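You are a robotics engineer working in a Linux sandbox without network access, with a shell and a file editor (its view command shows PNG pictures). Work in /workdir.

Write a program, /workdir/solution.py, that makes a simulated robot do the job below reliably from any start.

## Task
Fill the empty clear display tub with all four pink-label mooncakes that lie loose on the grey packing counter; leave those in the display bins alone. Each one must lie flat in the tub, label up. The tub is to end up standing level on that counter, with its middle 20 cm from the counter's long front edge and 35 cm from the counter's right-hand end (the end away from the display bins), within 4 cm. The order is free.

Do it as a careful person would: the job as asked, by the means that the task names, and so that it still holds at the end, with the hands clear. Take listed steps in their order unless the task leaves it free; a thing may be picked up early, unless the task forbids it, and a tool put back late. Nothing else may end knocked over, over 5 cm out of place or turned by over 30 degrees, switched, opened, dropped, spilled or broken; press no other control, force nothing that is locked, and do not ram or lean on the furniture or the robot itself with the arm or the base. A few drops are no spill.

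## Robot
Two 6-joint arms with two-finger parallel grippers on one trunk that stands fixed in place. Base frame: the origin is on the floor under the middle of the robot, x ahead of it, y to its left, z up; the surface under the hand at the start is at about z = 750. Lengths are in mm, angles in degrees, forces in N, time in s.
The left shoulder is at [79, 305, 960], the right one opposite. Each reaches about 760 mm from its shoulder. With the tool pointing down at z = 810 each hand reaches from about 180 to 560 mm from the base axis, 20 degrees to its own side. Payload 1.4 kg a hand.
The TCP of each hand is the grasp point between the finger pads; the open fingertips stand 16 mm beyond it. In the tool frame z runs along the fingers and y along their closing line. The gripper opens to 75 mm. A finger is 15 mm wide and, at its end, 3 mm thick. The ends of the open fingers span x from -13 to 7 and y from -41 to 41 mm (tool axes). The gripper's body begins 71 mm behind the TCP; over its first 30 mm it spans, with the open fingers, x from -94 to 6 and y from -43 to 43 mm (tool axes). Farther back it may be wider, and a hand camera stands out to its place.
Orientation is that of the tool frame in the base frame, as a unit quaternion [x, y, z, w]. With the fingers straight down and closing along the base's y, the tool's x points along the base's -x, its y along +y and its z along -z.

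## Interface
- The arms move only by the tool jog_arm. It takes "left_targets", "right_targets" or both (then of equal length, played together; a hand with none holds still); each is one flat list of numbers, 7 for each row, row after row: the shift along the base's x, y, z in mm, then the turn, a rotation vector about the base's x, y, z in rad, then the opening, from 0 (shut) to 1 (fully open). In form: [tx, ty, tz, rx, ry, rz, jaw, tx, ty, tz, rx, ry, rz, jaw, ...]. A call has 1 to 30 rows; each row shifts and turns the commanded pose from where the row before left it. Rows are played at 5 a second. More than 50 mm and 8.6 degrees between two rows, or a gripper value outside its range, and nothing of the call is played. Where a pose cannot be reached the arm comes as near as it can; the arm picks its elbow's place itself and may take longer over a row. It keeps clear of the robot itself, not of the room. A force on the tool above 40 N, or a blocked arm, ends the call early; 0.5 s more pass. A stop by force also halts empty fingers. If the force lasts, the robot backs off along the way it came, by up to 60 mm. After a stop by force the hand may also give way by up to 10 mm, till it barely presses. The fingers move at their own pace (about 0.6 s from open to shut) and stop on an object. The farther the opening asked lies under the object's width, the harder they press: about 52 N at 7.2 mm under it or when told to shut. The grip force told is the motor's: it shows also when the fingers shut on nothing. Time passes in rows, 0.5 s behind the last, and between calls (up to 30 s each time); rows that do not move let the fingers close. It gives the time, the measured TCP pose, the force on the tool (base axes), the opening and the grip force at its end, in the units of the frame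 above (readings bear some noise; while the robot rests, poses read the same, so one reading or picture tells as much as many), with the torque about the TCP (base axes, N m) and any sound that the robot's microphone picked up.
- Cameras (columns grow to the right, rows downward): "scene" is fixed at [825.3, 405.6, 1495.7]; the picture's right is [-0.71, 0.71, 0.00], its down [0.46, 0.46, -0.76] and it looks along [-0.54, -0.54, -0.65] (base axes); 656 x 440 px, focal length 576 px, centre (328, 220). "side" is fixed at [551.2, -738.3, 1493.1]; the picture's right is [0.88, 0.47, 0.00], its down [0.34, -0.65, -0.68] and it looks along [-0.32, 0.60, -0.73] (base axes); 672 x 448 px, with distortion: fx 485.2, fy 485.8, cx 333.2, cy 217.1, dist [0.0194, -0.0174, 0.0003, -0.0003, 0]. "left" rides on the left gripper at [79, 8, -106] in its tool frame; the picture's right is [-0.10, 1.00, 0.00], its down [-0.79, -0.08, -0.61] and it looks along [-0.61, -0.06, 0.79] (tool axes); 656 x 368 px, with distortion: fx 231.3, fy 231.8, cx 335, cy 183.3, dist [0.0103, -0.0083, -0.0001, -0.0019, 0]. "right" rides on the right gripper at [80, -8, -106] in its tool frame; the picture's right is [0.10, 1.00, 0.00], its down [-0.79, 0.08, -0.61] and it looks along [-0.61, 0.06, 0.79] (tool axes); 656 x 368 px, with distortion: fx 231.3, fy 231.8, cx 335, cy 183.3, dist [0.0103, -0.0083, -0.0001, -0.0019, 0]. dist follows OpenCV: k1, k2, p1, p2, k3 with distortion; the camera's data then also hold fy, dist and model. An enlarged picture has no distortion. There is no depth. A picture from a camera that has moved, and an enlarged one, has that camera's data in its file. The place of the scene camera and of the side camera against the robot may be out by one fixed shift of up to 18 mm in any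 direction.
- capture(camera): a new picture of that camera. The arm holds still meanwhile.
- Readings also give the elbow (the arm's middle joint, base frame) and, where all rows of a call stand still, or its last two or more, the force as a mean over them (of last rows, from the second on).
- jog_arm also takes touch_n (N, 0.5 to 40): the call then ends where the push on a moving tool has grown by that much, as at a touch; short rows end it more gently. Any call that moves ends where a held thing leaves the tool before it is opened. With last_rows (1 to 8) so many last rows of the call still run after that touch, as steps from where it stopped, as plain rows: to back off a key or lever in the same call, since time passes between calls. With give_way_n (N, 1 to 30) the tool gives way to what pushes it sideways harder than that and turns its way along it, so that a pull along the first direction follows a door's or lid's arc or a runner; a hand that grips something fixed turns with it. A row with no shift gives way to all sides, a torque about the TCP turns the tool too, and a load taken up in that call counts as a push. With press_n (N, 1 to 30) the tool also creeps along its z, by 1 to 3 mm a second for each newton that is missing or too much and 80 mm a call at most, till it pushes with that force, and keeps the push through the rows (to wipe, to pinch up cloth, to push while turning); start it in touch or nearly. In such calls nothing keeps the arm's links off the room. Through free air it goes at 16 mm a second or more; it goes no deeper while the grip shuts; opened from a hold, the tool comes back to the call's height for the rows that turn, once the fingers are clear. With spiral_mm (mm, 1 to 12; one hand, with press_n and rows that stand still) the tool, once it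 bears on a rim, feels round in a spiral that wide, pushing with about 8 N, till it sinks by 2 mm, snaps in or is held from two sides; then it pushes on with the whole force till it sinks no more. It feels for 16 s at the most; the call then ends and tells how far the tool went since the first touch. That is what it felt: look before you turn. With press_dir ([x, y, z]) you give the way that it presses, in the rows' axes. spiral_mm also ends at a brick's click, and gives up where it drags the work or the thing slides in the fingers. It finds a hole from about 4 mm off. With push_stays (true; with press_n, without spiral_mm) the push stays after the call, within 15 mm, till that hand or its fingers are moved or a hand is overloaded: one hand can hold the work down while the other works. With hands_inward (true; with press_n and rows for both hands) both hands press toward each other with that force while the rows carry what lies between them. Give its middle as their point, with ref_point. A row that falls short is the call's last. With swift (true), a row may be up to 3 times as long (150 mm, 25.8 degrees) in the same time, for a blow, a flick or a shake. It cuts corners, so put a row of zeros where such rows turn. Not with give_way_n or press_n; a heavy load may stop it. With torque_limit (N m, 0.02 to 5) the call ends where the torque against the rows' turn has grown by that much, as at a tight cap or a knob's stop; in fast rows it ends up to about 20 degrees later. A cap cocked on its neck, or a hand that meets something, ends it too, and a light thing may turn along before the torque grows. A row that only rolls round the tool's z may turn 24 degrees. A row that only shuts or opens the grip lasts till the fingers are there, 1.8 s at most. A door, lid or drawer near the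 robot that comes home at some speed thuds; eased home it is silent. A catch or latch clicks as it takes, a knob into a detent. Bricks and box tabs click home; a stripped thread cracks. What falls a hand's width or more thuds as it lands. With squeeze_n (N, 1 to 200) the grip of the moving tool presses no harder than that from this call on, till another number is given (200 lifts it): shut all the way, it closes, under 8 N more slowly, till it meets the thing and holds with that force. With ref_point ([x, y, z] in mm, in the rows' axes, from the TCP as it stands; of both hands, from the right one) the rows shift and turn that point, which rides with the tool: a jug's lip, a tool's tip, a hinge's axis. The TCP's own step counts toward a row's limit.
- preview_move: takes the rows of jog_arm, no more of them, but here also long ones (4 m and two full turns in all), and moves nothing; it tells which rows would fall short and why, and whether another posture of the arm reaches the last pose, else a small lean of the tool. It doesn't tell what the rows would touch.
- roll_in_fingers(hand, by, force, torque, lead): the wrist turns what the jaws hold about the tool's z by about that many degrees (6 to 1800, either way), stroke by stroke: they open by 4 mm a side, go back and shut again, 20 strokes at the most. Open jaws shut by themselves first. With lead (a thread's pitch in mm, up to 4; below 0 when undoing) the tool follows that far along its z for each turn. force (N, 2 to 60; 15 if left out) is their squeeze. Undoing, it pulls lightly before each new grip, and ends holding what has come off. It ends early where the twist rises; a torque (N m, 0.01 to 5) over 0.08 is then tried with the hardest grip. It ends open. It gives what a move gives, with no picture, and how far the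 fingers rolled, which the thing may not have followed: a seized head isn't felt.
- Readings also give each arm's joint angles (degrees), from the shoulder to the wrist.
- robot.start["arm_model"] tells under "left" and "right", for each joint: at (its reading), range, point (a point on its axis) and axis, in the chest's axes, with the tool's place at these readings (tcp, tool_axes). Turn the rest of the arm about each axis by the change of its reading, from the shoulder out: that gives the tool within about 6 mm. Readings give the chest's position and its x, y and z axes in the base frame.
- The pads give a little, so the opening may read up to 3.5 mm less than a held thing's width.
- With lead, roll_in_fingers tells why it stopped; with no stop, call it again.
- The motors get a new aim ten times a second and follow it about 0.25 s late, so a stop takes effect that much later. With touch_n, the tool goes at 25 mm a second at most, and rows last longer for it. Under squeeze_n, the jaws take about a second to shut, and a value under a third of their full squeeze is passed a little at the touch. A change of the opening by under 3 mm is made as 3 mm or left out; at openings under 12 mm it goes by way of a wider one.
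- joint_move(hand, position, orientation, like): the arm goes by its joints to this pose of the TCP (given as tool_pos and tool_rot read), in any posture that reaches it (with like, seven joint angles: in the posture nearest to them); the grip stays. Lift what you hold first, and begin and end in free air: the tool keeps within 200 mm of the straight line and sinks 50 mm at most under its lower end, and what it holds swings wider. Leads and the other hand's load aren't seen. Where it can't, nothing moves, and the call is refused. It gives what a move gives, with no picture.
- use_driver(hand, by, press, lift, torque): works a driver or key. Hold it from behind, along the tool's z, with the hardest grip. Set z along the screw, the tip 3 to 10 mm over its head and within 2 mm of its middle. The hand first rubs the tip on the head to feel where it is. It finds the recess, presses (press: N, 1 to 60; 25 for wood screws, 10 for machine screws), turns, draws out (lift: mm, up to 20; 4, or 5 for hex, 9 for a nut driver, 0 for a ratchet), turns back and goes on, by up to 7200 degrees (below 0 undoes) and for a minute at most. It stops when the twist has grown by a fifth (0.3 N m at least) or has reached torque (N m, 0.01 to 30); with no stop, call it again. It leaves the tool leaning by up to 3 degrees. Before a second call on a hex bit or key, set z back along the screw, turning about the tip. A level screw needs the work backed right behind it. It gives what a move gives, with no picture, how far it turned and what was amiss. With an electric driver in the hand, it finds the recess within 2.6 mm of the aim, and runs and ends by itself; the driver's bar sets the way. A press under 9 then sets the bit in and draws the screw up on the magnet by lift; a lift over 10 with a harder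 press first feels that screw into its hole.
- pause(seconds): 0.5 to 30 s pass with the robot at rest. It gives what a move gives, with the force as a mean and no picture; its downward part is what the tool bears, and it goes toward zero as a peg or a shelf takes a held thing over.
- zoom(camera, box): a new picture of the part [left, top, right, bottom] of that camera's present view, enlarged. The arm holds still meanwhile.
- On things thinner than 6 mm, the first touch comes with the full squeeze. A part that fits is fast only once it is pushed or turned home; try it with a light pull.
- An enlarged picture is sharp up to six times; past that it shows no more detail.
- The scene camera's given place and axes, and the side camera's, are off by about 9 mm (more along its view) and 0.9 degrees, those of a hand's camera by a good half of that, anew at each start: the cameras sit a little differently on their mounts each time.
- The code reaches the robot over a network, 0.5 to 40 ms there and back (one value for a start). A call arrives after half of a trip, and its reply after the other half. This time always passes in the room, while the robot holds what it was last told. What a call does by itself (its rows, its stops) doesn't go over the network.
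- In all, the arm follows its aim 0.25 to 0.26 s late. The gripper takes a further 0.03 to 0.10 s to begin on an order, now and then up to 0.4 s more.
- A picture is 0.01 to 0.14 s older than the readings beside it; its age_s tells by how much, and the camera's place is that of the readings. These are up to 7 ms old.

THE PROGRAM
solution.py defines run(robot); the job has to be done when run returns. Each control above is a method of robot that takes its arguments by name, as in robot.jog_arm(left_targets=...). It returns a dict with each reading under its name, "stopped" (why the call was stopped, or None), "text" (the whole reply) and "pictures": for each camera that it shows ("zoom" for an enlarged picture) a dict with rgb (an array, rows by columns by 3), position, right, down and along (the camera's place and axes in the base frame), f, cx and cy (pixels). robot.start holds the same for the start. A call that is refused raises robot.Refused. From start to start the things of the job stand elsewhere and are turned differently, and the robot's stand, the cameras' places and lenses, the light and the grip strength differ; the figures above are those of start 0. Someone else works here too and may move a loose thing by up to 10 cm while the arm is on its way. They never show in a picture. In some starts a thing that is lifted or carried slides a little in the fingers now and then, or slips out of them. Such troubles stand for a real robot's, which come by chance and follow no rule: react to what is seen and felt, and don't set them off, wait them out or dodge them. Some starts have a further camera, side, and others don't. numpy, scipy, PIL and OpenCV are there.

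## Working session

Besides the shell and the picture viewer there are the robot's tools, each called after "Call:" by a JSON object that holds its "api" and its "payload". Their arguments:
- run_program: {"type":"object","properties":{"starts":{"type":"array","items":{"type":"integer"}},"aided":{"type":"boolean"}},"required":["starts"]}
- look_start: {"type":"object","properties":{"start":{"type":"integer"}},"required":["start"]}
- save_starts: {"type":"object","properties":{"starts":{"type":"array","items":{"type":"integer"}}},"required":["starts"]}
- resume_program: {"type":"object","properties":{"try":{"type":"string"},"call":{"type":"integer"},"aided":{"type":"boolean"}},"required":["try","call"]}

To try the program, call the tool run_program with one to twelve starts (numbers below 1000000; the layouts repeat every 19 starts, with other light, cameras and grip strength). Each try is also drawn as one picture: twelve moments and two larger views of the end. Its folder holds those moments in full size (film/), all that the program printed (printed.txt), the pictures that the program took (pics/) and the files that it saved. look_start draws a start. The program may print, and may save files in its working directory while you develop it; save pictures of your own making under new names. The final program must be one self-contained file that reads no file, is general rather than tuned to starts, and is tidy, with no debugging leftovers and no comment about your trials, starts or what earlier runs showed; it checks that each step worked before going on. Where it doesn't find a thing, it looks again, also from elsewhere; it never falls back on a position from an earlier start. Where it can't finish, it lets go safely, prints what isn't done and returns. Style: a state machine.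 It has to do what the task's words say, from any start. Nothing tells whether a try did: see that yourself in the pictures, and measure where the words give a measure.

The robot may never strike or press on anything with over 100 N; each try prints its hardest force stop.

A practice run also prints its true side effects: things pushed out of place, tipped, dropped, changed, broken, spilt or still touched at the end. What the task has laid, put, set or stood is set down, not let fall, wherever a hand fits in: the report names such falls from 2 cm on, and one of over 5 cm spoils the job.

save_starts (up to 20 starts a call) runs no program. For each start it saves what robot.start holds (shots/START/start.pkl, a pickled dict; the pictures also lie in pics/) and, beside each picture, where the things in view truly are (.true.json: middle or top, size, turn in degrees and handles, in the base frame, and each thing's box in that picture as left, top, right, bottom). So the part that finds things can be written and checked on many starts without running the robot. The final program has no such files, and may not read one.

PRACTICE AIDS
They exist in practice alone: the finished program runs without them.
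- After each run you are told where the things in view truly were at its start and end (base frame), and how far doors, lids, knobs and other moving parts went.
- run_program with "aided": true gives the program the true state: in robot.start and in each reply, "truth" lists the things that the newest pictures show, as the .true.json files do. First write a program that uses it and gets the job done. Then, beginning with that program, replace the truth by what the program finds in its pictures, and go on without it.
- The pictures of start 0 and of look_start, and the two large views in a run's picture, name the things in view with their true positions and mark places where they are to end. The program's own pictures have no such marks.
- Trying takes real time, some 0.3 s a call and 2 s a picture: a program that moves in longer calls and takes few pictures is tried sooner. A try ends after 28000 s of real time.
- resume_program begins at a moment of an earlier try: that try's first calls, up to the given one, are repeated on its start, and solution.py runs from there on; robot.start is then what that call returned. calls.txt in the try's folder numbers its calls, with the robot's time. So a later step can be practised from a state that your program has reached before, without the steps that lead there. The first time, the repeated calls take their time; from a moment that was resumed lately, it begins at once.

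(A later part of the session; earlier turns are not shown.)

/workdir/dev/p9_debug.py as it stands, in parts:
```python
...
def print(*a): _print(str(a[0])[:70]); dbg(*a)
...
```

Call:
{"api": "run_program", "payload": {"starts": [40000,40001,40002,40003,40004,40005,40006,40007,40008,40009,40010,40011]}}

```text
start 40000: the program ran to its end; ended at 329 s after 225 calls; force stops 0; side effects: none; picture: runs/028_start40000/film.png
truly, at the start (base frame, mm): mooncake middle [266.0, 151.0, 762.0], turned 177.0 degrees; clear display tub top [410.0, -129.0, 754.0], turned 11.0 degrees; mooncake middle [466.0, 224.0, 762.0], turned 57.0 degrees; mooncake middle [329.0, -364.0, 762.0], turned 170.0 degrees; mooncake middle [579.0, 237.0, 762.0], turned 109.0 degrees; clear display tub middle [410.0, -129.0, 787.0], turned 11.0 degrees; packing counter top [630.0, 135.0, 750.0], turned -90.0 degrees
truly, at the end (base frame, mm): mooncake middle [369.0, -237.0, 766.0]; clear display tub top [434.0, -292.0, 754.0], turned 11.0 degrees; mooncake middle [474.0, -227.0, 766.0]; mooncake middle [485.0, -346.0, 766.0]; mooncake middle [384.0, -359.0, 766.0]; clear display tub middle [434.0, -292.0, 787.0], turned 11.0 degrees; packing counter top [630.0, 135.0, 750.0], turned -90.0 degrees; shop scale tare button middle [577.0, 465.0, 814.0], slid to -0.0 (shut 0.0, open 2.0)
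truly, parts that move: shop scale tare button slides from 0 (shut) to 2 (open) mm: -0 at the start, -0 to -0 on the way, -0 at the end; printer power switch turns from -10 (shut) to 10 (open) degrees: 10 at the start, 10 to 10 on the way, 10 at the end; green print button slides from 0 (shut) to 3 (open) mm: -0 at the start, -0 to -0 on the way, -0 at the end; left counter cupboard door turns from 0 (shut) to 108 (open) degrees: 0 at the start, 0 to 0 on the way, 0 at the end; second counter drawer slides from 0 (shut) to 475 (open) mm: 0 at the start, 0 to 0 on the way, 0 at the end; printer cover turns from 0 (shut) to 105 (open) degrees: -0 at the start, -0 to -0 on the way, -0 at the end
Done: the four cakes lie in the tub, and it stands at its place.

start 40001: the program ran to its end; ended at 371 s after 251 calls; force stops 0; side effects: none; picture: runs/028_start40001/film.png
truly, at the start (base frame, mm): mooncake middle [368.0, 17.0, 762.0], turned 176.0 degrees; clear display tub top [439.0, -181.0, 754.0], turned -1.0 degrees; mooncake middle [491.0, 139.0, 762.0], turned -54.0 degrees; mooncake middle [410.0, -489.0, 762.0], turned 12.0 degrees; mooncake middle [684.0, 83.0, 762.0], turned 38.0 degrees; clear display tub middle [439.0, -181.0, 787.0], turned -1.0 degrees; packing counter top [680.0, 135.0, 750.0], turned -90.0 degrees
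truly, at the end (base frame, mm): mooncake middle [524.0, -371.0, 766.0]; clear display tub top [479.0, -301.0, 754.0], turned -1.0 degrees; mooncake middle [433.0, -241.0, 766.0]; mooncake middle [528.0, -236.0, 766.0]; mooncake middle [433.0, -365.0, 766.0]; clear display tub middle [479.0, -301.0, 787.0], turned -1.0 degrees; packing counter top [680.0, 135.0, 750.0], turned -90.0 degrees; shop scale tare button middle [627.0, 465.0, 814.0], slid to -0.0 (shut 0.0, open 2.0)
truly, parts that move: shop scale tare button slides from 0 (shut) to 2 (open) mm: -0 at the start, -0 to -0 on the way, -0 at the end; right counter cupboard door turns from 0 (shut) to 108 (open) degrees: 0 at the start, 0 to 0 on the way, 0 at the end; left counter cupboard door turns from 0 (shut) to 108 (open) degrees: 0 at the start, 0 to 0 on the way, 0 at the end; green print button slides from 0 (shut) to 3 (open) mm: -0 at the start, -0 to -0 on the way, -0 at the end; printer power switch turns from -10 (shut) to 10 (open) degrees: 10 at the start, 10 to 10 on the way, 10 at the end; printer cover turns from 0 (shut) to 105 (open) degrees: -0 at the start, -0 to -0 on the way, -0 at the end
Done: the four cakes lie in the tub, and it stands at its place.

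start 40002: the program ran to its end; ended at 301 s after 198 calls; force stops 0; side effects: none; picture: runs/028_start40002/film.png
truly, at the start (base frame, mm): mooncake middle [390.0, 196.0, 762.0], turned -2.0 degrees; clear display tub top [476.0, -32.0, 754.0], turned 7.0 degrees; mooncake middle [496.0, 231.0, 762.0], turned -117.0 degrees; mooncake middle [461.0, -255.0, 762.0], turned -52.0 degrees; mooncake middle [672.0, 319.0, 762.0], turned -143.0 degrees; clear display tub middle [476.0, -32.0, 787.0], turned 7.0 degrees; packing counter top [680.0, 185.0, 750.0], turned -90.0 degrees
truly, at the end (base frame, mm): mooncake middle [530.0, -186.0, 766.0]; clear display tub top [485.0, -249.0, 754.0], turned 7.0 degrees; mooncake middle [432.0, -191.0, 766.0]; mooncake middle [556.0, -278.0, 766.0]; mooncake middle [449.0, -320.0, 766.0]; clear display tub middle [485.0, -249.0, 787.0], turned 7.0 degrees; packing counter top [680.0, 185.0, 750.0], turned -90.0 degrees
truly, parts that move: shop scale tare button slides from 0 (shut) to 2 (open) mm: -0 at the start, -0 to -0 on the way, -0 at the end; left counter cupboard door turns from 0 (shut) to 108 (open) degrees: 0 at the start, 0 to 0 on the way, 0 at the end; green print button slides from 0 (shut) to 3 (open) mm: -0 at the start, -0 to -0 on the way, -0 at the end; printer power switch turns from -10 (shut) to 10 (open) degrees: 10 at the start, 10 to 10 on the way, 10 at the end; printer cover turns from 0 (shut) to 105 (open) degrees: -0 at the start, -0 to -0 on the way, -0 at the end
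Done: the four cakes lie in the tub, and it stands at its place.

start 40003: the program ran to its end; ended at 321 s after 216 calls; force stops 0; side effects: none; picture: runs/028_start40003/film.png
truly, at the start (base frame, mm): mooncake middle [404.0, 267.0, 762.0], turned 69.0 degrees; clear display tub top [459.0, -53.0, 754.0], turned 8.0 degrees; mooncake middle [540.0, 187.0, 762.0], turned -68.0 degrees; mooncake middle [349.0, -399.0, 762.0], turned 118.0 degrees; mooncake middle [659.0, 255.0, 762.0], turned 115.0 degrees; clear display tub middle [459.0, -53.0, 787.0], turned 8.0 degrees; packing counter top [680.0, 185.0, 750.0], turned -90.0 degrees; shop scale tare button middle [627.0, 515.0, 814.0], slid to -0.0 (shut 0.0, open 2.0)
truly, at the end (base frame, mm): mooncake middle [524.0, -187.0, 766.0]; clear display tub top [483.0, -256.0, 754.0], turned 8.0 degrees; mooncake middle [426.0, -201.0, 766.0]; mooncake middle [552.0, -286.0, 766.0]; mooncake middle [442.0, -329.0, 766.0]; clear display tub middle [483.0, -256.0, 787.0], turned 8.0 degrees; packing counter top [680.0, 185.0, 750.0], turned -90.0 degrees
truly, parts that move: shop scale tare button slides from 0 (shut) to 2 (open) mm: -0 at the start, -0 to -0 on the way, -0 at the end; right counter cupboard door turns from 0 (shut) to 108 (open) degrees: 0 at the start, 0 to 0 on the way, 0 at the end; left counter cupboard door turns from 0 (shut) to 108 (open) degrees: 0 at the start, 0 to 0 on the way, 0 at the end; green print button slides from 0 (shut) to 3 (open) mm: -0 at the start, -0 to -0 on the way, -0 at the end; printer power switch turns from -10 (shut) to 10 (open) degrees: 10 at the start, 10 to 10 on the way, 10 at the end; printer cover turns from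 0 (shut) to 105 (open) degrees: -0 at the start, -0 to -0 on the way, -0 at the end
reach: the cake does not show before the fingers
Done: the four cakes lie in the tub, and it stands at its place.

start 40004: the program ran to its end; ended at 406 s after 275 calls; force stops 0; side effects: none; picture: runs/028_start40004/film.png
truly, at the start (base frame, mm): mooncake middle [299.0, 170.0, 762.0], turned 134.0 degrees; clear display tub top [354.0, -154.0, 754.0], turned 87.0 degrees; mooncake middle [462.0, 208.0, 762.0], turned 159.0 degrees; mooncake middle [324.0, -546.0, 762.0], turned -76.0 degrees; mooncake middle [700.0, 66.0, 762.0], turned 25.0 degrees; clear display tub middle [354.0, -154.0, 787.0], turned 87.0 degrees; packing counter top [630.0, 185.0, 750.0], turned -90.0 degrees
truly, at the end (base frame, mm): mooncake middle [379.0, -195.0, 766.0]; clear display tub top [432.0, -248.0, 754.0], turned 89.0 degrees; mooncake middle [498.0, -199.0, 766.0]; mooncake middle [490.0, -296.0, 766.0]; mooncake middle [387.0, -309.0, 766.0]; clear display tub middle [432.0, -248.0, 787.0], turned 89.0 degrees; packing counter top [630.0, 185.0, 750.0], turned -90.0 degrees
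truly, parts that move: shop scale tare button slides from 0 (shut) to 2 (open) mm: -0 at the start, -0 to -0 on the way, -0 at the end; left counter cupboard door turns from 0 (shut) to 108 (open) degrees: 0 at the start, 0 to 0 on the way, 0 at the end; green print button slides from 0 (shut) to 3 (open) mm: -0 at the start, -0 to -0 on the way, -0 at the end; printer power switch turns from -10 (shut) to 10 (open) degrees: 10 at the start, 10 to 10 on the way, 10 at the end; right counter cupboard door turns from 0 (shut) to 108 (open) degrees: 0 at the start, 0 to 0 on the way, 0 at the end; printer cover turns from 0 (shut) to 105 (open) degrees: -0 at the start, -0 to -0 on the way, -0 at the end
grip: the cake is not in the fingers
Done: the four cakes lie in the tub, and it stands at its place.

start 40005: the program ran to its end; ended at 334 s after 227 calls; force stops 0; side effects: none; picture: runs/028_start40005/film.png
truly, at the start (base frame, mm): mooncake middle [347.0, 369.0, 762.0], turned -62.0 degrees; clear display tub top [341.0, 15.0, 754.0], turned 89.0 degrees; mooncake middle [490.0, 235.0, 762.0], turned 101.0 degrees; mooncake middle [291.0, -234.0, 762.0], turned 62.0 degrees; mooncake middle [608.0, 248.0, 762.0], turned -39.0 degrees; clear display tub middle [341.0, 15.0, 787.0], turned 89.0 degrees; packing counter top [580.0, 85.0, 750.0], turned -90.0 degrees; shop scale tare button middle [527.0, 415.0, 814.0], slid to -0.0 (shut 0.0, open 2.0); red-label pastry middle [670.0, 39.0, 762.0], turned -90.0 degrees
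truly, at the end (base frame, mm): mooncake middle [332.0, -312.0, 766.0]; clear display tub top [384.0, -365.0, 754.0], turned 88.0 degrees; mooncake middle [450.0, -413.0, 766.0]; mooncake middle [336.0, -448.0, 766.0]; mooncake middle [452.0, -305.0, 766.0]; clear display tub middle [384.0, -365.0, 787.0], turned 88.0 degrees; packing counter top [580.0, 85.0, 750.0], turned -90.0 degrees; shop scale tare button middle [527.0, 415.0, 814.0], slid to -0.0 (shut 0.0, open 2.0)
truly, parts that move: shop scale tare button slides from 0 (shut) to 2 (open) mm: -0 at the start, -0 to -0 on the way, -0 at the end; printer power switch turns from -10 (shut) to 10 (open) degrees: 10 at the start, 10 to 10 on the way, 10 at the end; green print button slides from 0 (shut) to 3 (open) mm: -0 at the start, -0 to -0 on the way, -0 at the end; printer cover turns from 0 (shut) to 105 (open) degrees: -0 at the start, -0 to -0 on the way, -0 at the end; second counter drawer slides from 0 (shut) to 475 (open) mm: 0 at the start, 0 to 0 on the way, 0 at the end; left counter cupboard door turns from 0 (shut) to 108 (open) degrees: 0 at the start, 0 to 0 on the way, 0 at the end
Done: the four cakes lie in the tub, and it stands at its place.

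start 40006: the program ran to its end; ended at 333 s after 231 calls; force stops 0; side effects: none; picture: runs/028_start40006/film.png
truly, at the start (base frame, mm): mooncake middle [366.0, 421.0, 762.0], turned 73.0 degrees; clear display tub top [440.0, 65.0, 754.0], turned -90.0 degrees; mooncake middle [462.0, 293.0, 762.0], turned -18.0 degrees; mooncake middle [427.0, -184.0, 762.0], turned 131.0 degrees; mooncake middle [636.0, 230.0, 762.0], turned -1.0 degrees; clear display tub middle [440.0, 65.0, 787.0], turned -90.0 degrees; packing counter top [630.0, 135.0, 750.0], turned -90.0 degrees; shop scale tare button middle [576.0, 465.0, 814.0], slid to -0.0 (shut 0.0, open 2.0)
truly, at the end (base frame, mm): mooncake middle [366.0, -239.0, 766.0]; clear display tub top [432.0, -295.0, 754.0], turned -89.0 degrees; mooncake middle [501.0, -340.0, 766.0]; mooncake middle [370.0, -343.0, 766.0]; mooncake middle [503.0, -235.0, 766.0]; clear display tub middle [432.0, -295.0, 787.0], turned -89.0 degrees; packing counter top [630.0, 135.0, 750.0], turned -90.0 degrees; shop scale tare button middle [576.0, 465.0, 814.0], slid to -0.0 (shut 0.0, open 2.0)
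truly, parts that move: shop scale tare button slides from 0 (shut) to 2 (open) mm: -0 at the start, -0 to -0 on the way, -0 at the end; second counter drawer slides from 0 (shut) to 475 (open) mm: 0 at the start, 0 to 0 on the way, 0 at the end; third counter drawer slides from 0 (shut) to 475 (open) mm: 0 at the start, 0 to 0 on the way, 0 at the end; left counter cupboard door turns from 0 (shut) to 108 (open) degrees: 0 at the start, 0 to 0 on the way, 0 at the end; green print button slides from 0 (shut) to 3 (open) mm: -0 at the start, -0 to -0 on the way, -0 at the end; printer power switch turns from -10 (shut) to 10 (open) degrees: 10 at the start, 10 to 10 on the way, 10 at the end; printer cover turns from 0 (shut) to 105 (open) degrees: -0 at the start, -0 to -0 on the way, -0 at the end
reach: the cake does not show before the fingers
Done: the four cakes lie in the tub, and it stands at its place.

start 40007: the program ran to its end; ended at 338 s after 239 calls; force stops 0; side effects: none; picture: runs/028_start40007/film.png
truly, at the start (base frame, mm): mooncake middle [313.0, 162.0, 762.0], turned 58.0 degrees; clear display tub top [376.0, -188.0, 754.0], turned -88.0 degrees; mooncake middle [483.0, 34.0, 762.0], turned -88.0 degrees; mooncake middle [421.0, -409.0, 762.0], turned 0.0 degrees; mooncake middle [636.0, 181.0, 762.0], turned 161.0 degrees; clear display tub middle [376.0, -188.0, 787.0], turned -88.0 degrees; packing counter top [630.0, 135.0, 750.0], turned -90.0 degrees; red-label pastry middle [720.0, -110.0, 762.0], turned -90.0 degrees
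truly, at the end (base frame, mm): mooncake middle [507.0, -355.0, 766.0]; clear display tub top [433.0, -302.0, 754.0], turned -87.0 degrees; mooncake middle [391.0, -244.0, 766.0]; mooncake middle [368.0, -359.0, 766.0]; mooncake middle [499.0, -248.0, 766.0]; clear display tub middle [433.0, -302.0, 787.0], turned -87.0 degrees; packing counter top [630.0, 135.0, 750.0], turned -90.0 degrees
truly, parts that move: shop scale tare button slides from 0 (shut) to 2 (open) mm: -0 at the start, -0 to -0 on the way, -0 at the end; left counter cupboard door turns from 0 (shut) to 108 (open) degrees: 0 at the start, 0 to 0 on the way, 0 at the end; green print button slides from 0 (shut) to 3 (open) mm: -0 at the start, -0 to -0 on the way, -0 at the end; printer power switch turns from -10 (shut) to 10 (open) degrees: 10 at the start, 10 to 10 on the way, 10 at the end; right counter cupboard door turns from 0 (shut) to 108 (open) degrees: 0 at the start, 0 to 0 on the way, 0 at the end; printer cover turns from 0 (shut) to 105 (open) degrees: -0 at the start, -0 to -0 on the way, -0 at the end
reach: the cake does not show before the fingers
Done: the four cakes lie in the tub, and it stands at its place.

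start 40008: the program ran to its end; ended at 272 s after 194 calls; force stops 0; side effects: none; picture: runs/028_start40008/film.png
truly, at the start (base frame, mm): mooncake middle [286.0, 248.0, 762.0], turned 173.0 degrees; clear display tub top [405.0, -57.0, 754.0], turned -78.0 degrees; mooncake middle [504.0, 230.0, 762.0], turned 25.0 degrees; mooncake middle [274.0, -430.0, 762.0], turned 166.0 degrees; mooncake middle [637.0, 264.0, 762.0], turned -31.0 degrees; clear display tub middle [405.0, -57.0, 787.0], turned -78.0 degrees; packing counter top [630.0, 185.0, 750.0], turned -90.0 degrees
truly, at the end (base frame, mm): mooncake middle [368.0, -213.0, 766.0]; clear display tub top [437.0, -247.0, 754.0], turned -78.0 degrees; mooncake middle [481.0, -187.0, 766.0]; mooncake middle [389.0, -308.0, 766.0]; mooncake middle [487.0, -310.0, 766.0]; clear display tub middle [437.0, -247.0, 787.0], turned -78.0 degrees; packing counter top [630.0, 185.0, 750.0], turned -90.0 degrees; shop scale tare button middle [577.0, 515.0, 814.0], slid to -0.0 (shut 0.0, open 2.0)
truly, parts that move: shop scale tare button slides from 0 (shut) to 2 (open) mm: -0 at the start, -0 to -0 on the way, -0 at the end; green print button slides from 0 (shut) to 3 (open) mm: -0 at the start, -0 to -0 on the way, -0 at the end; printer power switch turns from -10 (shut) to 10 (open) degrees: 10 at the start, 10 to 10 on the way, 10 at the end; left counter cupboard door turns from 0 (shut) to 108 (open) degrees: 0 at the start, 0 to 0 on the way, 0 at the end; printer cover turns from 0 (shut) to 105 (open) degrees: -0 at the start, -0 to -0 on the way, -0 at the end; right counter cupboard door turns from 0 (shut) to 108 (open) degrees: 0 at the start, 0 to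 0 on the way, 0 at the end; spray bottle trigger turns from 0 (shut) to 20 (open) degrees: -0 at the start, -0 to -0 on the way, -0 at the end
Done: the four cakes lie in the tub, and it stands at its place.

start 40009: the program ran to its end; ended at 330 s after 234 calls; force stops 0; side effects: none; picture: runs/028_start40009/film.png
truly, at the start (base frame, mm): mooncake middle [346.0, 132.0, 762.0], turned -98.0 degrees; clear display tub top [450.0, -110.0, 754.0], turned -89.0 degrees; mooncake middle [468.0, 129.0, 762.0], turned -155.0 degrees; mooncake middle [282.0, -563.0, 762.0], turned -160.0 degrees; mooncake middle [651.0, 113.0, 762.0], turned -7.0 degrees; clear display tub middle [450.0, -110.0, 787.0], turned -89.0 degrees; packing counter top [630.0, 135.0, 750.0], turned -90.0 degrees; red-label pastry middle [720.0, -138.0, 762.0], turned -90.0 degrees
truly, at the end (base frame, mm): mooncake middle [494.0, -344.0, 766.0]; clear display tub top [433.0, -299.0, 754.0], turned -90.0 degrees; mooncake middle [373.0, -246.0, 766.0]; mooncake middle [370.0, -348.0, 766.0]; mooncake middle [502.0, -246.0, 766.0]; clear display tub middle [433.0, -299.0, 787.0], turned -90.0 degrees; packing counter top [630.0, 135.0, 750.0], turned -90.0 degrees
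truly, parts that move: shop scale tare button slides from 0 (shut) to 2 (open) mm: -0 at the start, -0 to -0 on the way, -0 at the end; left counter cupboard door turns from 0 (shut) to 108 (open) degrees: 0 at the start, 0 to 0 on the way, 0 at the end; right counter cupboard door turns from 0 (shut) to 108 (open) degrees: 0 at the start, 0 to 0 on the way, 0 at the end; top counter drawer slides from 0 (shut) to 475 (open) mm: 0 at the start, 0 to 0 on the way, 0 at the end; green print button slides from 0 (shut) to 3 (open) mm: -0 at the start, -0 to -0 on the way, -0 at the end; printer power switch turns from -10 (shut) to 10 (open) degrees: 10 at the start, 10 to 10 on the way, 10 at the end; printer cover turns from 0 (shut) to 105 (open) degrees: -0 at the start, -0 to -0 on the way, -0 at the end
reach: the cake does not show before the fingers
Done: the four cakes lie in the tub, and it stands at its place.

start 40010: the program ran to its end; ended at 264 s after 203 calls; force stops 0; side effects: none; picture: runs/028_start40010/film.png
truly, at the start (base frame, mm): mooncake middle [370.0, 193.0, 762.0], turned -75.0 degrees; clear display tub top [387.0, -207.0, 754.0], turned 87.0 degrees; mooncake middle [431.0, 50.0, 762.0], turned 130.0 degrees; mooncake middle [381.0, -443.0, 762.0], turned 175.0 degrees; mooncake middle [580.0, 158.0, 762.0], turned -173.0 degrees; clear display tub middle [387.0, -207.0, 787.0], turned 87.0 degrees; packing counter top [630.0, 135.0, 750.0], turned -90.0 degrees
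truly, at the end (base frame, mm): mooncake middle [501.0, -348.0, 766.0]; clear display tub top [434.0, -297.0, 754.0], turned 87.0 degrees; mooncake middle [393.0, -209.0, 766.0]; mooncake middle [368.0, -341.0, 766.0]; mooncake middle [495.0, -252.0, 766.0]; clear display tub middle [434.0, -297.0, 787.0], turned 87.0 degrees; packing counter top [630.0, 135.0, 750.0], turned -90.0 degrees; shop scale tare button middle [577.0, 465.0, 814.0], slid to -0.0 (shut 0.0, open 2.0)
truly, parts that move: shop scale tare button slides from 0 (shut) to 2 (open) mm: -0 at the start, -0 to -0 on the way, -0 at the end; green print button slides from 0 (shut) to 3 (open) mm: -0 at the start, -0 to -0 on the way, -0 at the end; left counter cupboard door turns from 0 (shut) to 108 (open) degrees: 0 at the start, 0 to 0 on the way, 0 at the end; printer power switch turns from -10 (shut) to 10 (open) degrees: 10 at the start, 10 to 10 on the way, 10 at the end; right counter cupboard door turns from 0 (shut) to 108 (open) degrees: 0 at the start, 0 to 0 on the way, 0 at the end; printer cover turns from 0 (shut) to 105 (open) degrees: -0 at the start, -0 to -0 on the way, -0 at the end
Done: the four cakes lie in the tub, and it stands at its place.

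start 40011: the program ran to its end; ended at 327 s after 222 calls; force stops 0; side effects: none; picture: runs/028_start40011/film.png
truly, at the start (base frame, mm): mooncake middle [427.0, 219.0, 762.0], turned 80.0 degrees; clear display tub top [422.0, -27.0, 754.0], turned 93.0 degrees; mooncake middle [530.0, 300.0, 762.0], turned -126.0 degrees; mooncake middle [328.0, -275.0, 762.0], turned -169.0 degrees; mooncake middle [689.0, 186.0, 762.0], turned -97.0 degrees; clear display tub middle [422.0, -27.0, 787.0], turned 93.0 degrees; packing counter top [680.0, 135.0, 750.0], turned -90.0 degrees
truly, at the end (base frame, mm): mooncake middle [412.0, -248.0, 766.0]; clear display tub top [484.0, -301.0, 754.0], turned 94.0 degrees; mooncake middle [547.0, -246.0, 766.0]; mooncake middle [425.0, -353.0, 766.0]; mooncake middle [549.0, -345.0, 766.0]; clear display tub middle [484.0, -301.0, 787.0], turned 94.0 degrees; packing counter top [680.0, 135.0, 750.0], turned -90.0 degrees; shop scale tare button middle [627.0, 465.0, 814.0], slid to -0.0 (shut 0.0, open 2.0)
truly, parts that move: shop scale tare button slides from 0 (shut) to 2 (open) mm: -0 at the start, -0 to -0 on the way, -0 at the end; top counter drawer slides from 0 (shut) to 475 (open) mm: 0 at the start, 0 to 0 on the way, 0 at the end; printer power switch turns from -10 (shut) to 10 (open) degrees: 10 at the start, 10 to 10 on the way, 10 at the end; green print button slides from 0 (shut) to 3 (open) mm: -0 at the start, -0 to -0 on the way, -0 at the end; second counter drawer slides from 0 (shut) to 475 (open) mm: 0 at the start, 0 to 0 on the way, 0 at the end; left counter cupboard door turns from 0 (shut) to 108 (open) degrees: 0 at the start, 0 to 0 on the way, 0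 at the end; right counter cupboard door turns from 0 (shut) to 108 (open) degrees: 0 at the start, 0 to 0 on the way, 0 at the end; printer cover turns from 0 (shut) to 105 (open) degrees: -0 at the start, -0 to -0 on the way, -0 at the end
Done: the four cakes lie in the tub, and it stands at its place.
```

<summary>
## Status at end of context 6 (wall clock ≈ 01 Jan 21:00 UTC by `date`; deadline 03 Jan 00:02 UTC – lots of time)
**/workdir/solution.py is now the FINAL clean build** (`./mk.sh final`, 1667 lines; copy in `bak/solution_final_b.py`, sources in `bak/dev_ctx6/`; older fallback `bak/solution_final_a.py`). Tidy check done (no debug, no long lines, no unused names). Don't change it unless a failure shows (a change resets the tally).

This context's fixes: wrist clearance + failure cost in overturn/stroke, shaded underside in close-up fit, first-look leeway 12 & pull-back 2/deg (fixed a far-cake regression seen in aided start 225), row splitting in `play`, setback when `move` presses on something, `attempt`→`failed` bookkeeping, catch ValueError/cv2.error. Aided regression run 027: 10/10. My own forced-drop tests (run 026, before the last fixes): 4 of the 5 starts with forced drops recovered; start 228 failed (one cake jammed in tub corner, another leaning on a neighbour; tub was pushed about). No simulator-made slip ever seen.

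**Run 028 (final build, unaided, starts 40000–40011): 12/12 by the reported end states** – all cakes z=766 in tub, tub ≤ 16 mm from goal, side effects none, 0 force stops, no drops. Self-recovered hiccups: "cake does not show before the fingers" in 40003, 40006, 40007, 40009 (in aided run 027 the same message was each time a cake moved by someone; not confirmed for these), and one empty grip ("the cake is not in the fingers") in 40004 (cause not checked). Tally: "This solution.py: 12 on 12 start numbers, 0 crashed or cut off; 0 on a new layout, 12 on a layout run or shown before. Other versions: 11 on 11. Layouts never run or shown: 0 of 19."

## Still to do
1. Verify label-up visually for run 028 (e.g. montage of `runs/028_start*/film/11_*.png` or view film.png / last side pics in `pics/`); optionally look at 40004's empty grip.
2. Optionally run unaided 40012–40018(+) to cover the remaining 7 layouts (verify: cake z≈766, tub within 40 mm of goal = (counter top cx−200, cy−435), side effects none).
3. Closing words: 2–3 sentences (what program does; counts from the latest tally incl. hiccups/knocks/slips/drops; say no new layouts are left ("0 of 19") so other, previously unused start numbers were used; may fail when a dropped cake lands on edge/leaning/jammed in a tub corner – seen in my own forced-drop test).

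```bash
cd /workdir && ls && cmp solution.py bak/solution_final_b.py && ls runs | tail -20 && ls runs/028_start40000 runs/028_start40000/film runs/028_start40000/pics | head -80
```

```text
bak
dev
mk.sh
mont.py
pics
runs
shots
solution.py
start0
summ.py
tile.py
tmp
027_start232
027_start233
027_start234
027_start235
027_start236
027_start237
027_start238
027_start244
028_start40000
028_start40001
028_start40002
028_start40003
028_start40004
028_start40005
028_start40006
028_start40007
028_start40008
028_start40009
028_start40010
028_start40011
runs/028_start40000:
calls.txt
film
film.png
pics
printed.txt
solution.py

runs/028_start40000/film:
00_0s.png
01_20s.png
02_38s.png
03_58s.png
04_80s.png
05_104s.png
06_120s.png
07_146s.png
08_189s.png
09_232s.png
10_274s.png
11_329s.png

runs/028_start40000/pics:
000_left.json
000_left.png
000_right.json
000_right.png
000_scene.json
000_scene.png
000_side.json
000_side.png
002_left.json
002_left.png
005_right.json
005_right.png
006_scene.json
006_scene.png
007_side.json
007_side.png
009_right.json
009_right.png
012_right.json
012_right.png
015_left.json
015_left.png
017_left.json
017_left.png
022_left.json
022_left.png
028_left.json
028_left.png
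030_left.json
030_left.png
038_scene.json
038_scene.png
039_left.json
039_left.png
041_scene.json
041_scene.png
058_scene.json
058_scene.png
059_side.json
059_side.png
061_right.json
061_right.png
064_right.json
064_right.png
066_right.json
066_right.png
070_right.json
070_right.png
075_right.json
075_right.png
077_right.json
077_right.png
085_scene.json
085_scene.png
086_right.json
086_right.png
088_scene.json
```

```bash
cd /workdir && python3 -c "
from PIL import Image
import glob
for d in sorted(glob.glob('runs/028_start*')):
    f=sorted(glob.glob(d+'/film/11_*'))[0]
    print(d, f, Image.open(f).size, Image.open(d+'/film.png').size)
"; cat runs/028_start40004/printed.txt; cat mont.py | head -40
```

```text
runs/028_start40000 runs/028_start40000/film/11_329s.png (640, 400) (1280, 1000)
runs/028_start40001 runs/028_start40001/film/11_371s.png (640, 400) (1280, 1000)
runs/028_start40002 runs/028_start40002/film/11_301s.png (640, 400) (1280, 1000)
runs/028_start40003 runs/028_start40003/film/11_321s.png (640, 400) (1280, 1000)
runs/028_start40004 runs/028_start40004/film/11_406s.png (640, 400) (1280, 1000)
runs/028_start40005 runs/028_start40005/film/11_334s.png (640, 400) (1280, 1000)
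runs/028_start40006 runs/028_start40006/film/11_333s.png (640, 400) (1280, 1000)
runs/028_start40007 runs/028_start40007/film/11_338s.png (640, 400) (1280, 1000)
runs/028_start40008 runs/028_start40008/film/11_272s.png (640, 400) (1280, 1000)
runs/028_start40009 runs/028_start40009/film/11_330s.png (640, 400) (1280, 1000)
runs/028_start40010 runs/028_start40010/film/11_264s.png (640, 400) (1280, 1000)
runs/028_start40011 runs/028_start40011/film/11_327s.png (640, 400) (1280, 1000)
grip: the cake is not in the fingers
Done: the four cakes lie in the tub, and it stands at its place.
import pickle,sys,numpy as np,cv2
cam=sys.argv[1]; ss=list(map(int,sys.argv[3:]))
ims=[]
for s in ss:
    d=pickle.load(open(f'shots/{s}/start.pkl','rb'))
    im=d['pictures'][cam]['rgb'][:,:,::-1].copy()
    c=np.zeros((480 if cam in('scene','side') else 400,700,3),np.uint8); im=im[:c.shape[0],:700]; c[:im.shape[0],:im.shape[1]]=im
    cv2.putText(c,str(s),(5,25),0,0.8,(0,255,0),2)
    ims.append(c)
while len(ims)%3: ims.append(ims[0]*0)
cv2.imwrite(sys.argv[2],np.vstack([np.hstack(ims[i:i+3]) for i in range(0,len(ims),3)]))
```

View /workdir/runs/028_start40004/film.png

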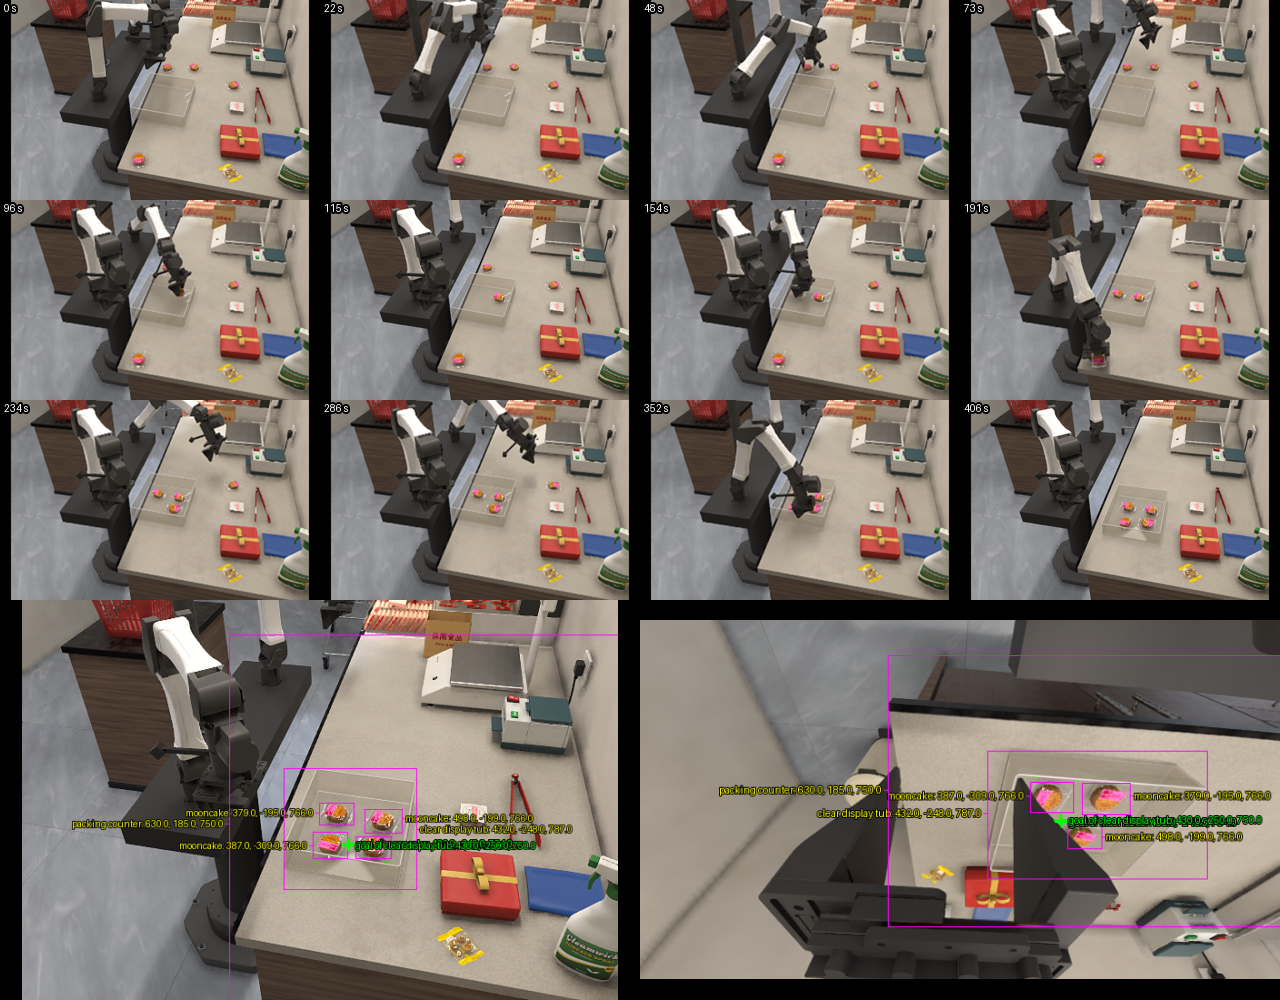

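The film of start 40004 shows the four cakes being put into the tub one by one. At the end they lie flat with the pink labels up, and the tub stands at (432, −248) against a goal of (430, −250). Next I'll check the labels in all twelve end pictures.

```bash
cd /workdir && cat > tmp/endmont.py <<'EOF'
import sys,glob,cv2,numpy as np
ims=[]
for d in sorted(glob.glob(sys.argv[1])):
    f=sorted(glob.glob(d+'/film/11_*'))[0]
    im=cv2.imread(f)
    hsv=cv2.cvtColor(im,cv2.COLOR_BGR2HSV)
    m=((hsv[...,0]>150)&(hsv[...,0]<172)&(hsv[...,1]>110)&(hsv[...,2]>130)).astype(np.float32)
    m[:110]=0
    b=cv2.boxFilter(m,-1,(110,90))
    y,x=np.unravel_index(np.argmax(cv2.GaussianBlur(b,(0,0),10)),b.shape)
    x0=int(np.clip(x-80,0,im.shape[1]-160));y0=int(np.clip(y-60,0,im.shape[0]-120))
    c=cv2.resize(im[y0:y0+120,x0:x0+160],None,fx=2.6,fy=2.6,interpolation=cv2.INTER_CUBIC)
    cv2.putText(c,d.split('start')[1],(5,22),0,0.7,(0,255,0),2)
    ims.append(c)
while len(ims)%4: ims.append(ims[0]*0)
cv2.imwrite(sys.argv[2],np.vstack([np.hstack(ims[i:i+4]) for i in range(0,len(ims),4)]))
EOF
python3 tmp/endmont.py 'runs/028_start*' tmp/end028.png; cmp solution.py bak/solution_final_b.py && echo same
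```

```text
same
```

View /workdir/tmp/end028.png

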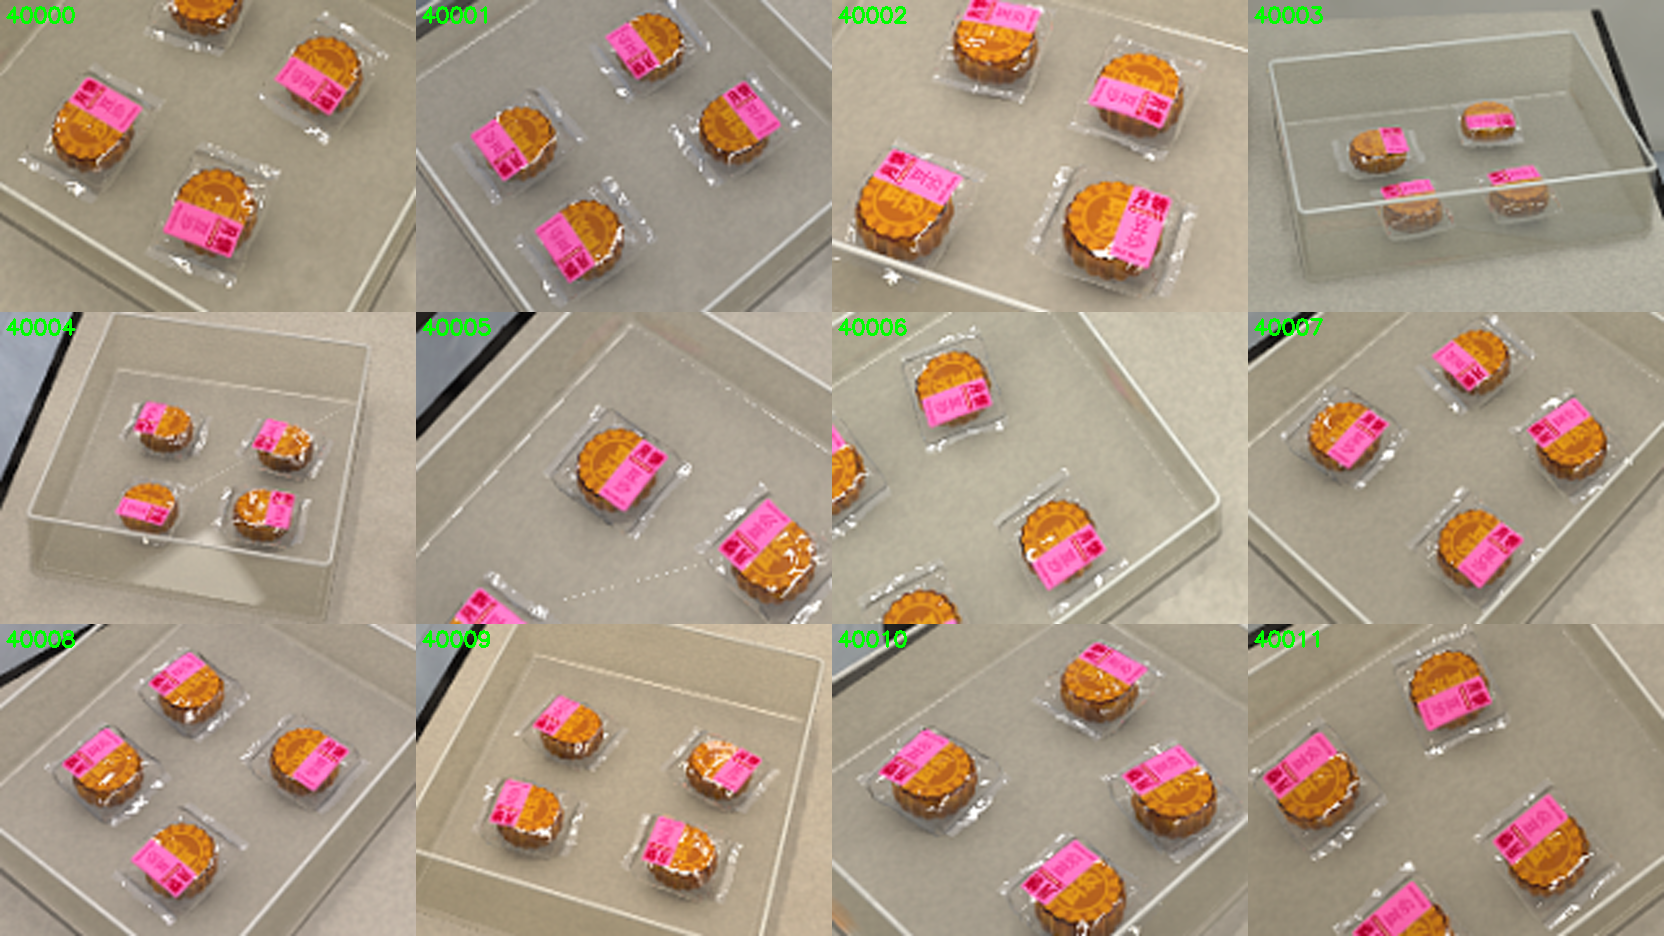

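In these crops every visible cake lies flat in the tub with its label up. The crops for 40000, 40005 and 40006 cut some cakes off, so I'll widen those. I'll also look at the empty grip in 40004.

```bash
cd /workdir && python3 - <<'EOF'
import glob,cv2,numpy as np
ims=[]
for s in (40000,40005,40006,40011):
    im=cv2.imread(sorted(glob.glob(f'runs/028_start{s}/film/11_*'))[0])
    cv2.putText(im,str(s),(5,22),0,0.7,(0,255,0),2)
    ims.append(cv2.resize(im,None,fx=1.25,fy=1.25,interpolation=cv2.INTER_CUBIC))
cv2.imwrite('tmp/end028b.png',np.vstack([np.hstack(ims[:2]),np.hstack(ims[2:])]))
EOF
cut -c1-170 runs/028_start40004/calls.txt | sed -n 95,150p; ls runs/028_start40004/pics | grep png | tr '\n' ' '
```

```text
95 135.6 s jog_arm
96 135.6 s capture
97 138.8 s jog_arm
98 140.1 s jog_arm
99 141.8 s jog_arm
100 145.9 s jog_arm
101 145.9 s capture
102 146.1 s capture
103 147.9 s jog_arm
104 147.9 s capture
105 148.9 s jog_arm
106 150.0 s jog_arm
107 151.1 s jog_arm
108 152.2 s jog_arm
109 153.2 s jog_arm
110 154.1 s jog_arm
111 155.0 s jog_arm
112 155.9 s jog_arm
113 156.8 s jog_arm
114 157.8 s jog_arm
115 158.5 s jog_arm
116 160.6 s jog_arm
117 162.5 s jog_arm
118 163.8 s jog_arm
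119 168.6 s jog_arm
120 168.6 s capture
121 168.8 s capture
122 171.8 s jog_arm
123 171.8 s capture
124 178.4 s jog_arm
125 178.4 s capture
126 181.1 s jog_arm
127 181.1 s capture
128 181.9 s jog_arm
129 183.4 s jog_arm
130 184.5 s jog_arm
131 184.5 s capture
132 185.5 s jog_arm
133 186.4 s jog_arm
134 187.3 s jog_arm
135 187.4 s capture
136 190.5 s jog_arm
137 191.8 s jog_arm
138 193.6 s jog_arm
139 199.1 s jog_arm
140 199.1 s capture
141 199.3 s capture
142 201.0 s jog_arm
143 201.0 s capture
144 201.9 s jog_arm
145 203.0 s jog_arm
146 204.2 s jog_arm
147 205.3 s jog_arm
148 206.2 s jog_arm
149 207.1 s jog_arm
150 208.0 s jog_arm
000_left.png 000_right.png 000_scene.png 000_side.png 002_left.png 005_right.png 006_scene.png 007_side.png 009_right.png 012_right.png 015_right.png 017_right.png 022_right.png 028_right.png 030_right.png 032_right.png 044_scene.png 045_side.png 047_right.png 051_left.png 054_left.png 058_left.png 063_left.png 070_side.png 071_left.png 073_side.png 094_scene.png 095_side.png 097_right.png 101_left.png 103_left.png 109_left.png 113_left.png 115_left.png 121_side.png 122_left.png 125_side.png 143_scene.png 144_side.png 146_right.png 149_right.png 151_right.png 155_right.png 159_right.png 165_side.png 166_right.png 169_side.png 187_scene.png 188_side.png 190_right.png 194_left.png 196_left.png 200_left.png 217_scene.png 218_side.png 220_right.png 223_left.png 226_left.png 230_left.png 234_left.png 240_side.png 241_left.png 243_side.png 262_scene.png 263_side.png 265_right.png 267_right.png 270_side.png 282_scene.png 283_side.png 285_right.png 287_right.png 289_right.png 292_side.png 304_scene.png 305_side.png 307_right.png 309_right.png 
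```

View /workdir/tmp/end028b.png

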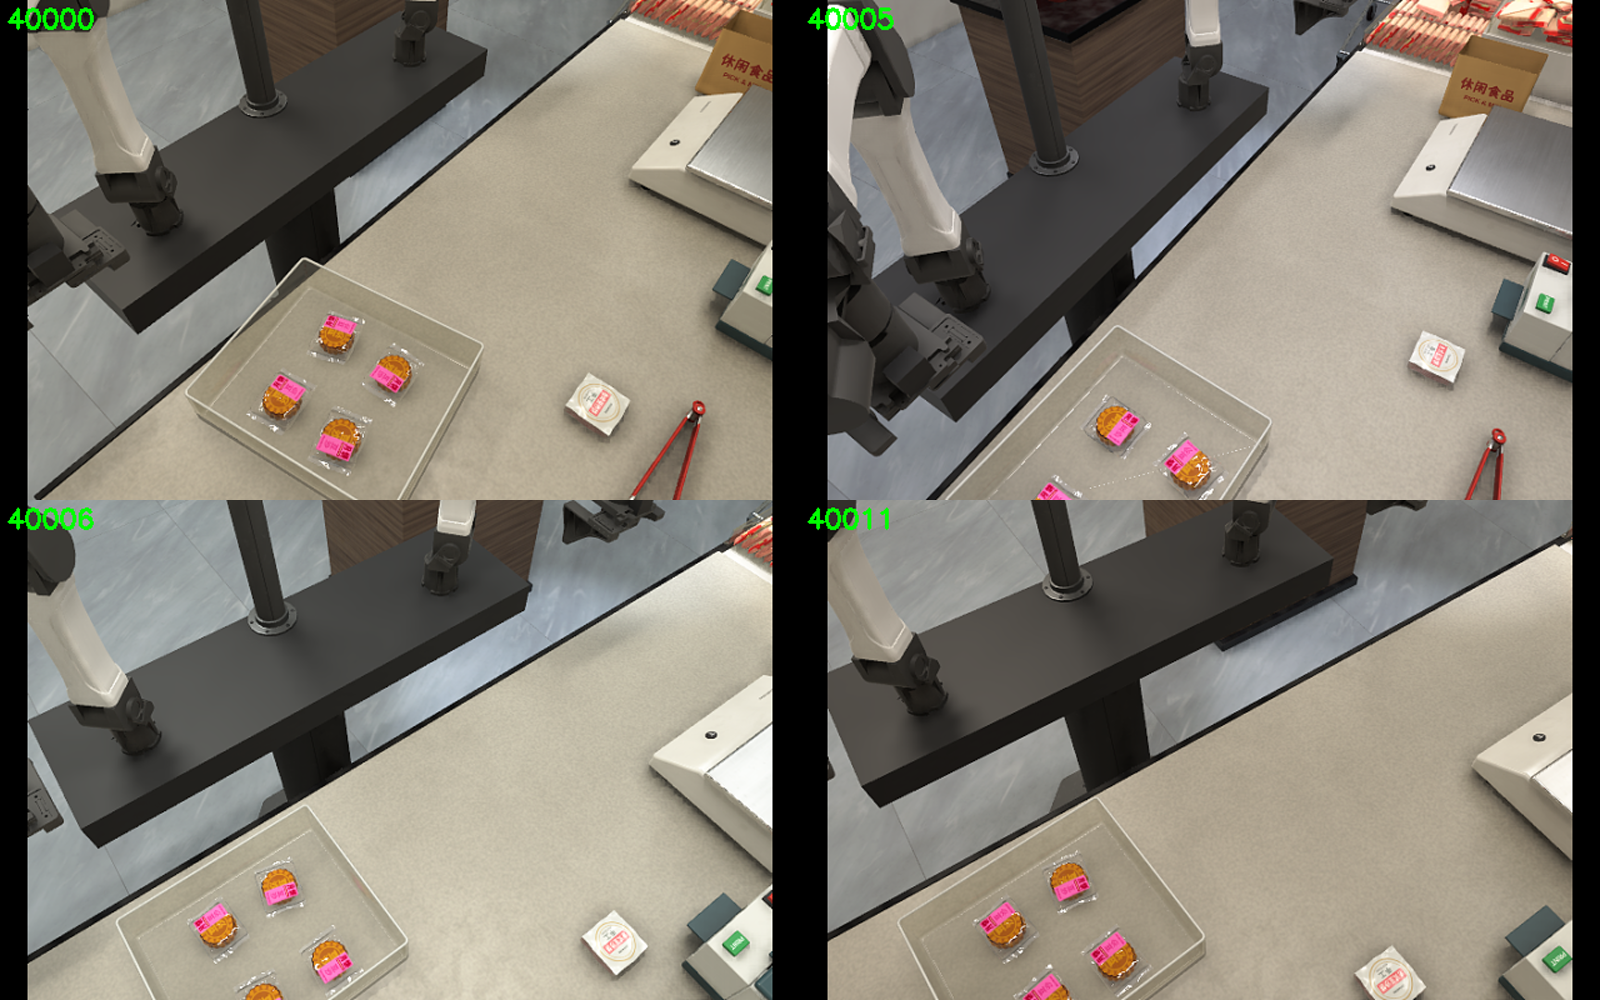

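In 40000 all four cakes are label up. In 40005, 40006 and 40011 the fixed camera's frame cuts off part of the tub, so I'll check those in the last hand-camera pictures. I'll also look at the pictures around the empty grip in 40004.

```bash
cd /workdir && python3 - <<'EOF'
import glob,cv2,numpy as np
def pad(im,t):
    c=np.zeros((400,680,3),np.uint8); im=im[:400,:680]; c[:im.shape[0],:im.shape[1]]=im
    cv2.putText(c,t,(5,22),0,0.7,(0,255,0),2); return c
ims=[]
for s in (40005,40006,40011):
    fs=sorted(glob.glob(f'runs/028_start{s}/pics/*_right.png'))[-2:]
    ims.append(np.hstack([pad(cv2.imread(f),f'{s} '+f.split('/')[-1]) for f in fs]))
cv2.imwrite('tmp/end028c.png',np.vstack(ims))
d='runs/028_start40004/pics/'
ims=[pad(cv2.imread(d+n+'.png'),n) for n in ('194_left','196_left','200_left','188_side','218_side','223_left')]
cv2.imwrite('tmp/g40004.png',np.vstack([np.hstack(ims[i:i+2]) for i in (0,2,4)]))
EOF
cut -c1-170 runs/028_start40004/calls.txt | sed -n 160,200p
```

```text
160 221.6 s capture
161 221.9 s capture
162 224.9 s jog_arm
163 224.9 s capture
164 229.3 s jog_arm
165 233.9 s jog_arm
166 233.9 s capture
167 238.4 s jog_arm
168 238.4 s capture
169 242.2 s jog_arm
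170 244.2 s jog_arm
171 245.5 s jog_arm
172 245.5 s capture
173 246.5 s jog_arm
174 252.8 s jog_arm
175 254.1 s jog_arm
176 254.8 s jog_arm
177 255.8 s jog_arm
178 256.7 s jog_arm
179 257.6 s jog_arm
180 258.7 s jog_arm
181 259.6 s jog_arm
182 260.8 s jog_arm
183 262.1 s jog_arm
184 264.4 s jog_arm
185 266.1 s jog_arm
186 271.2 s jog_arm
187 271.2 s capture
188 271.5 s capture
189 274.5 s jog_arm
190 274.5 s capture
191 278.9 s jog_arm
192 283.5 s jog_arm
193 283.5 s capture
194 286.0 s jog_arm
195 286.0 s capture
196 287.5 s jog_arm
197 289.4 s jog_arm
198 290.7 s jog_arm
199 290.7 s capture
200 291.7 s jog_arm
```

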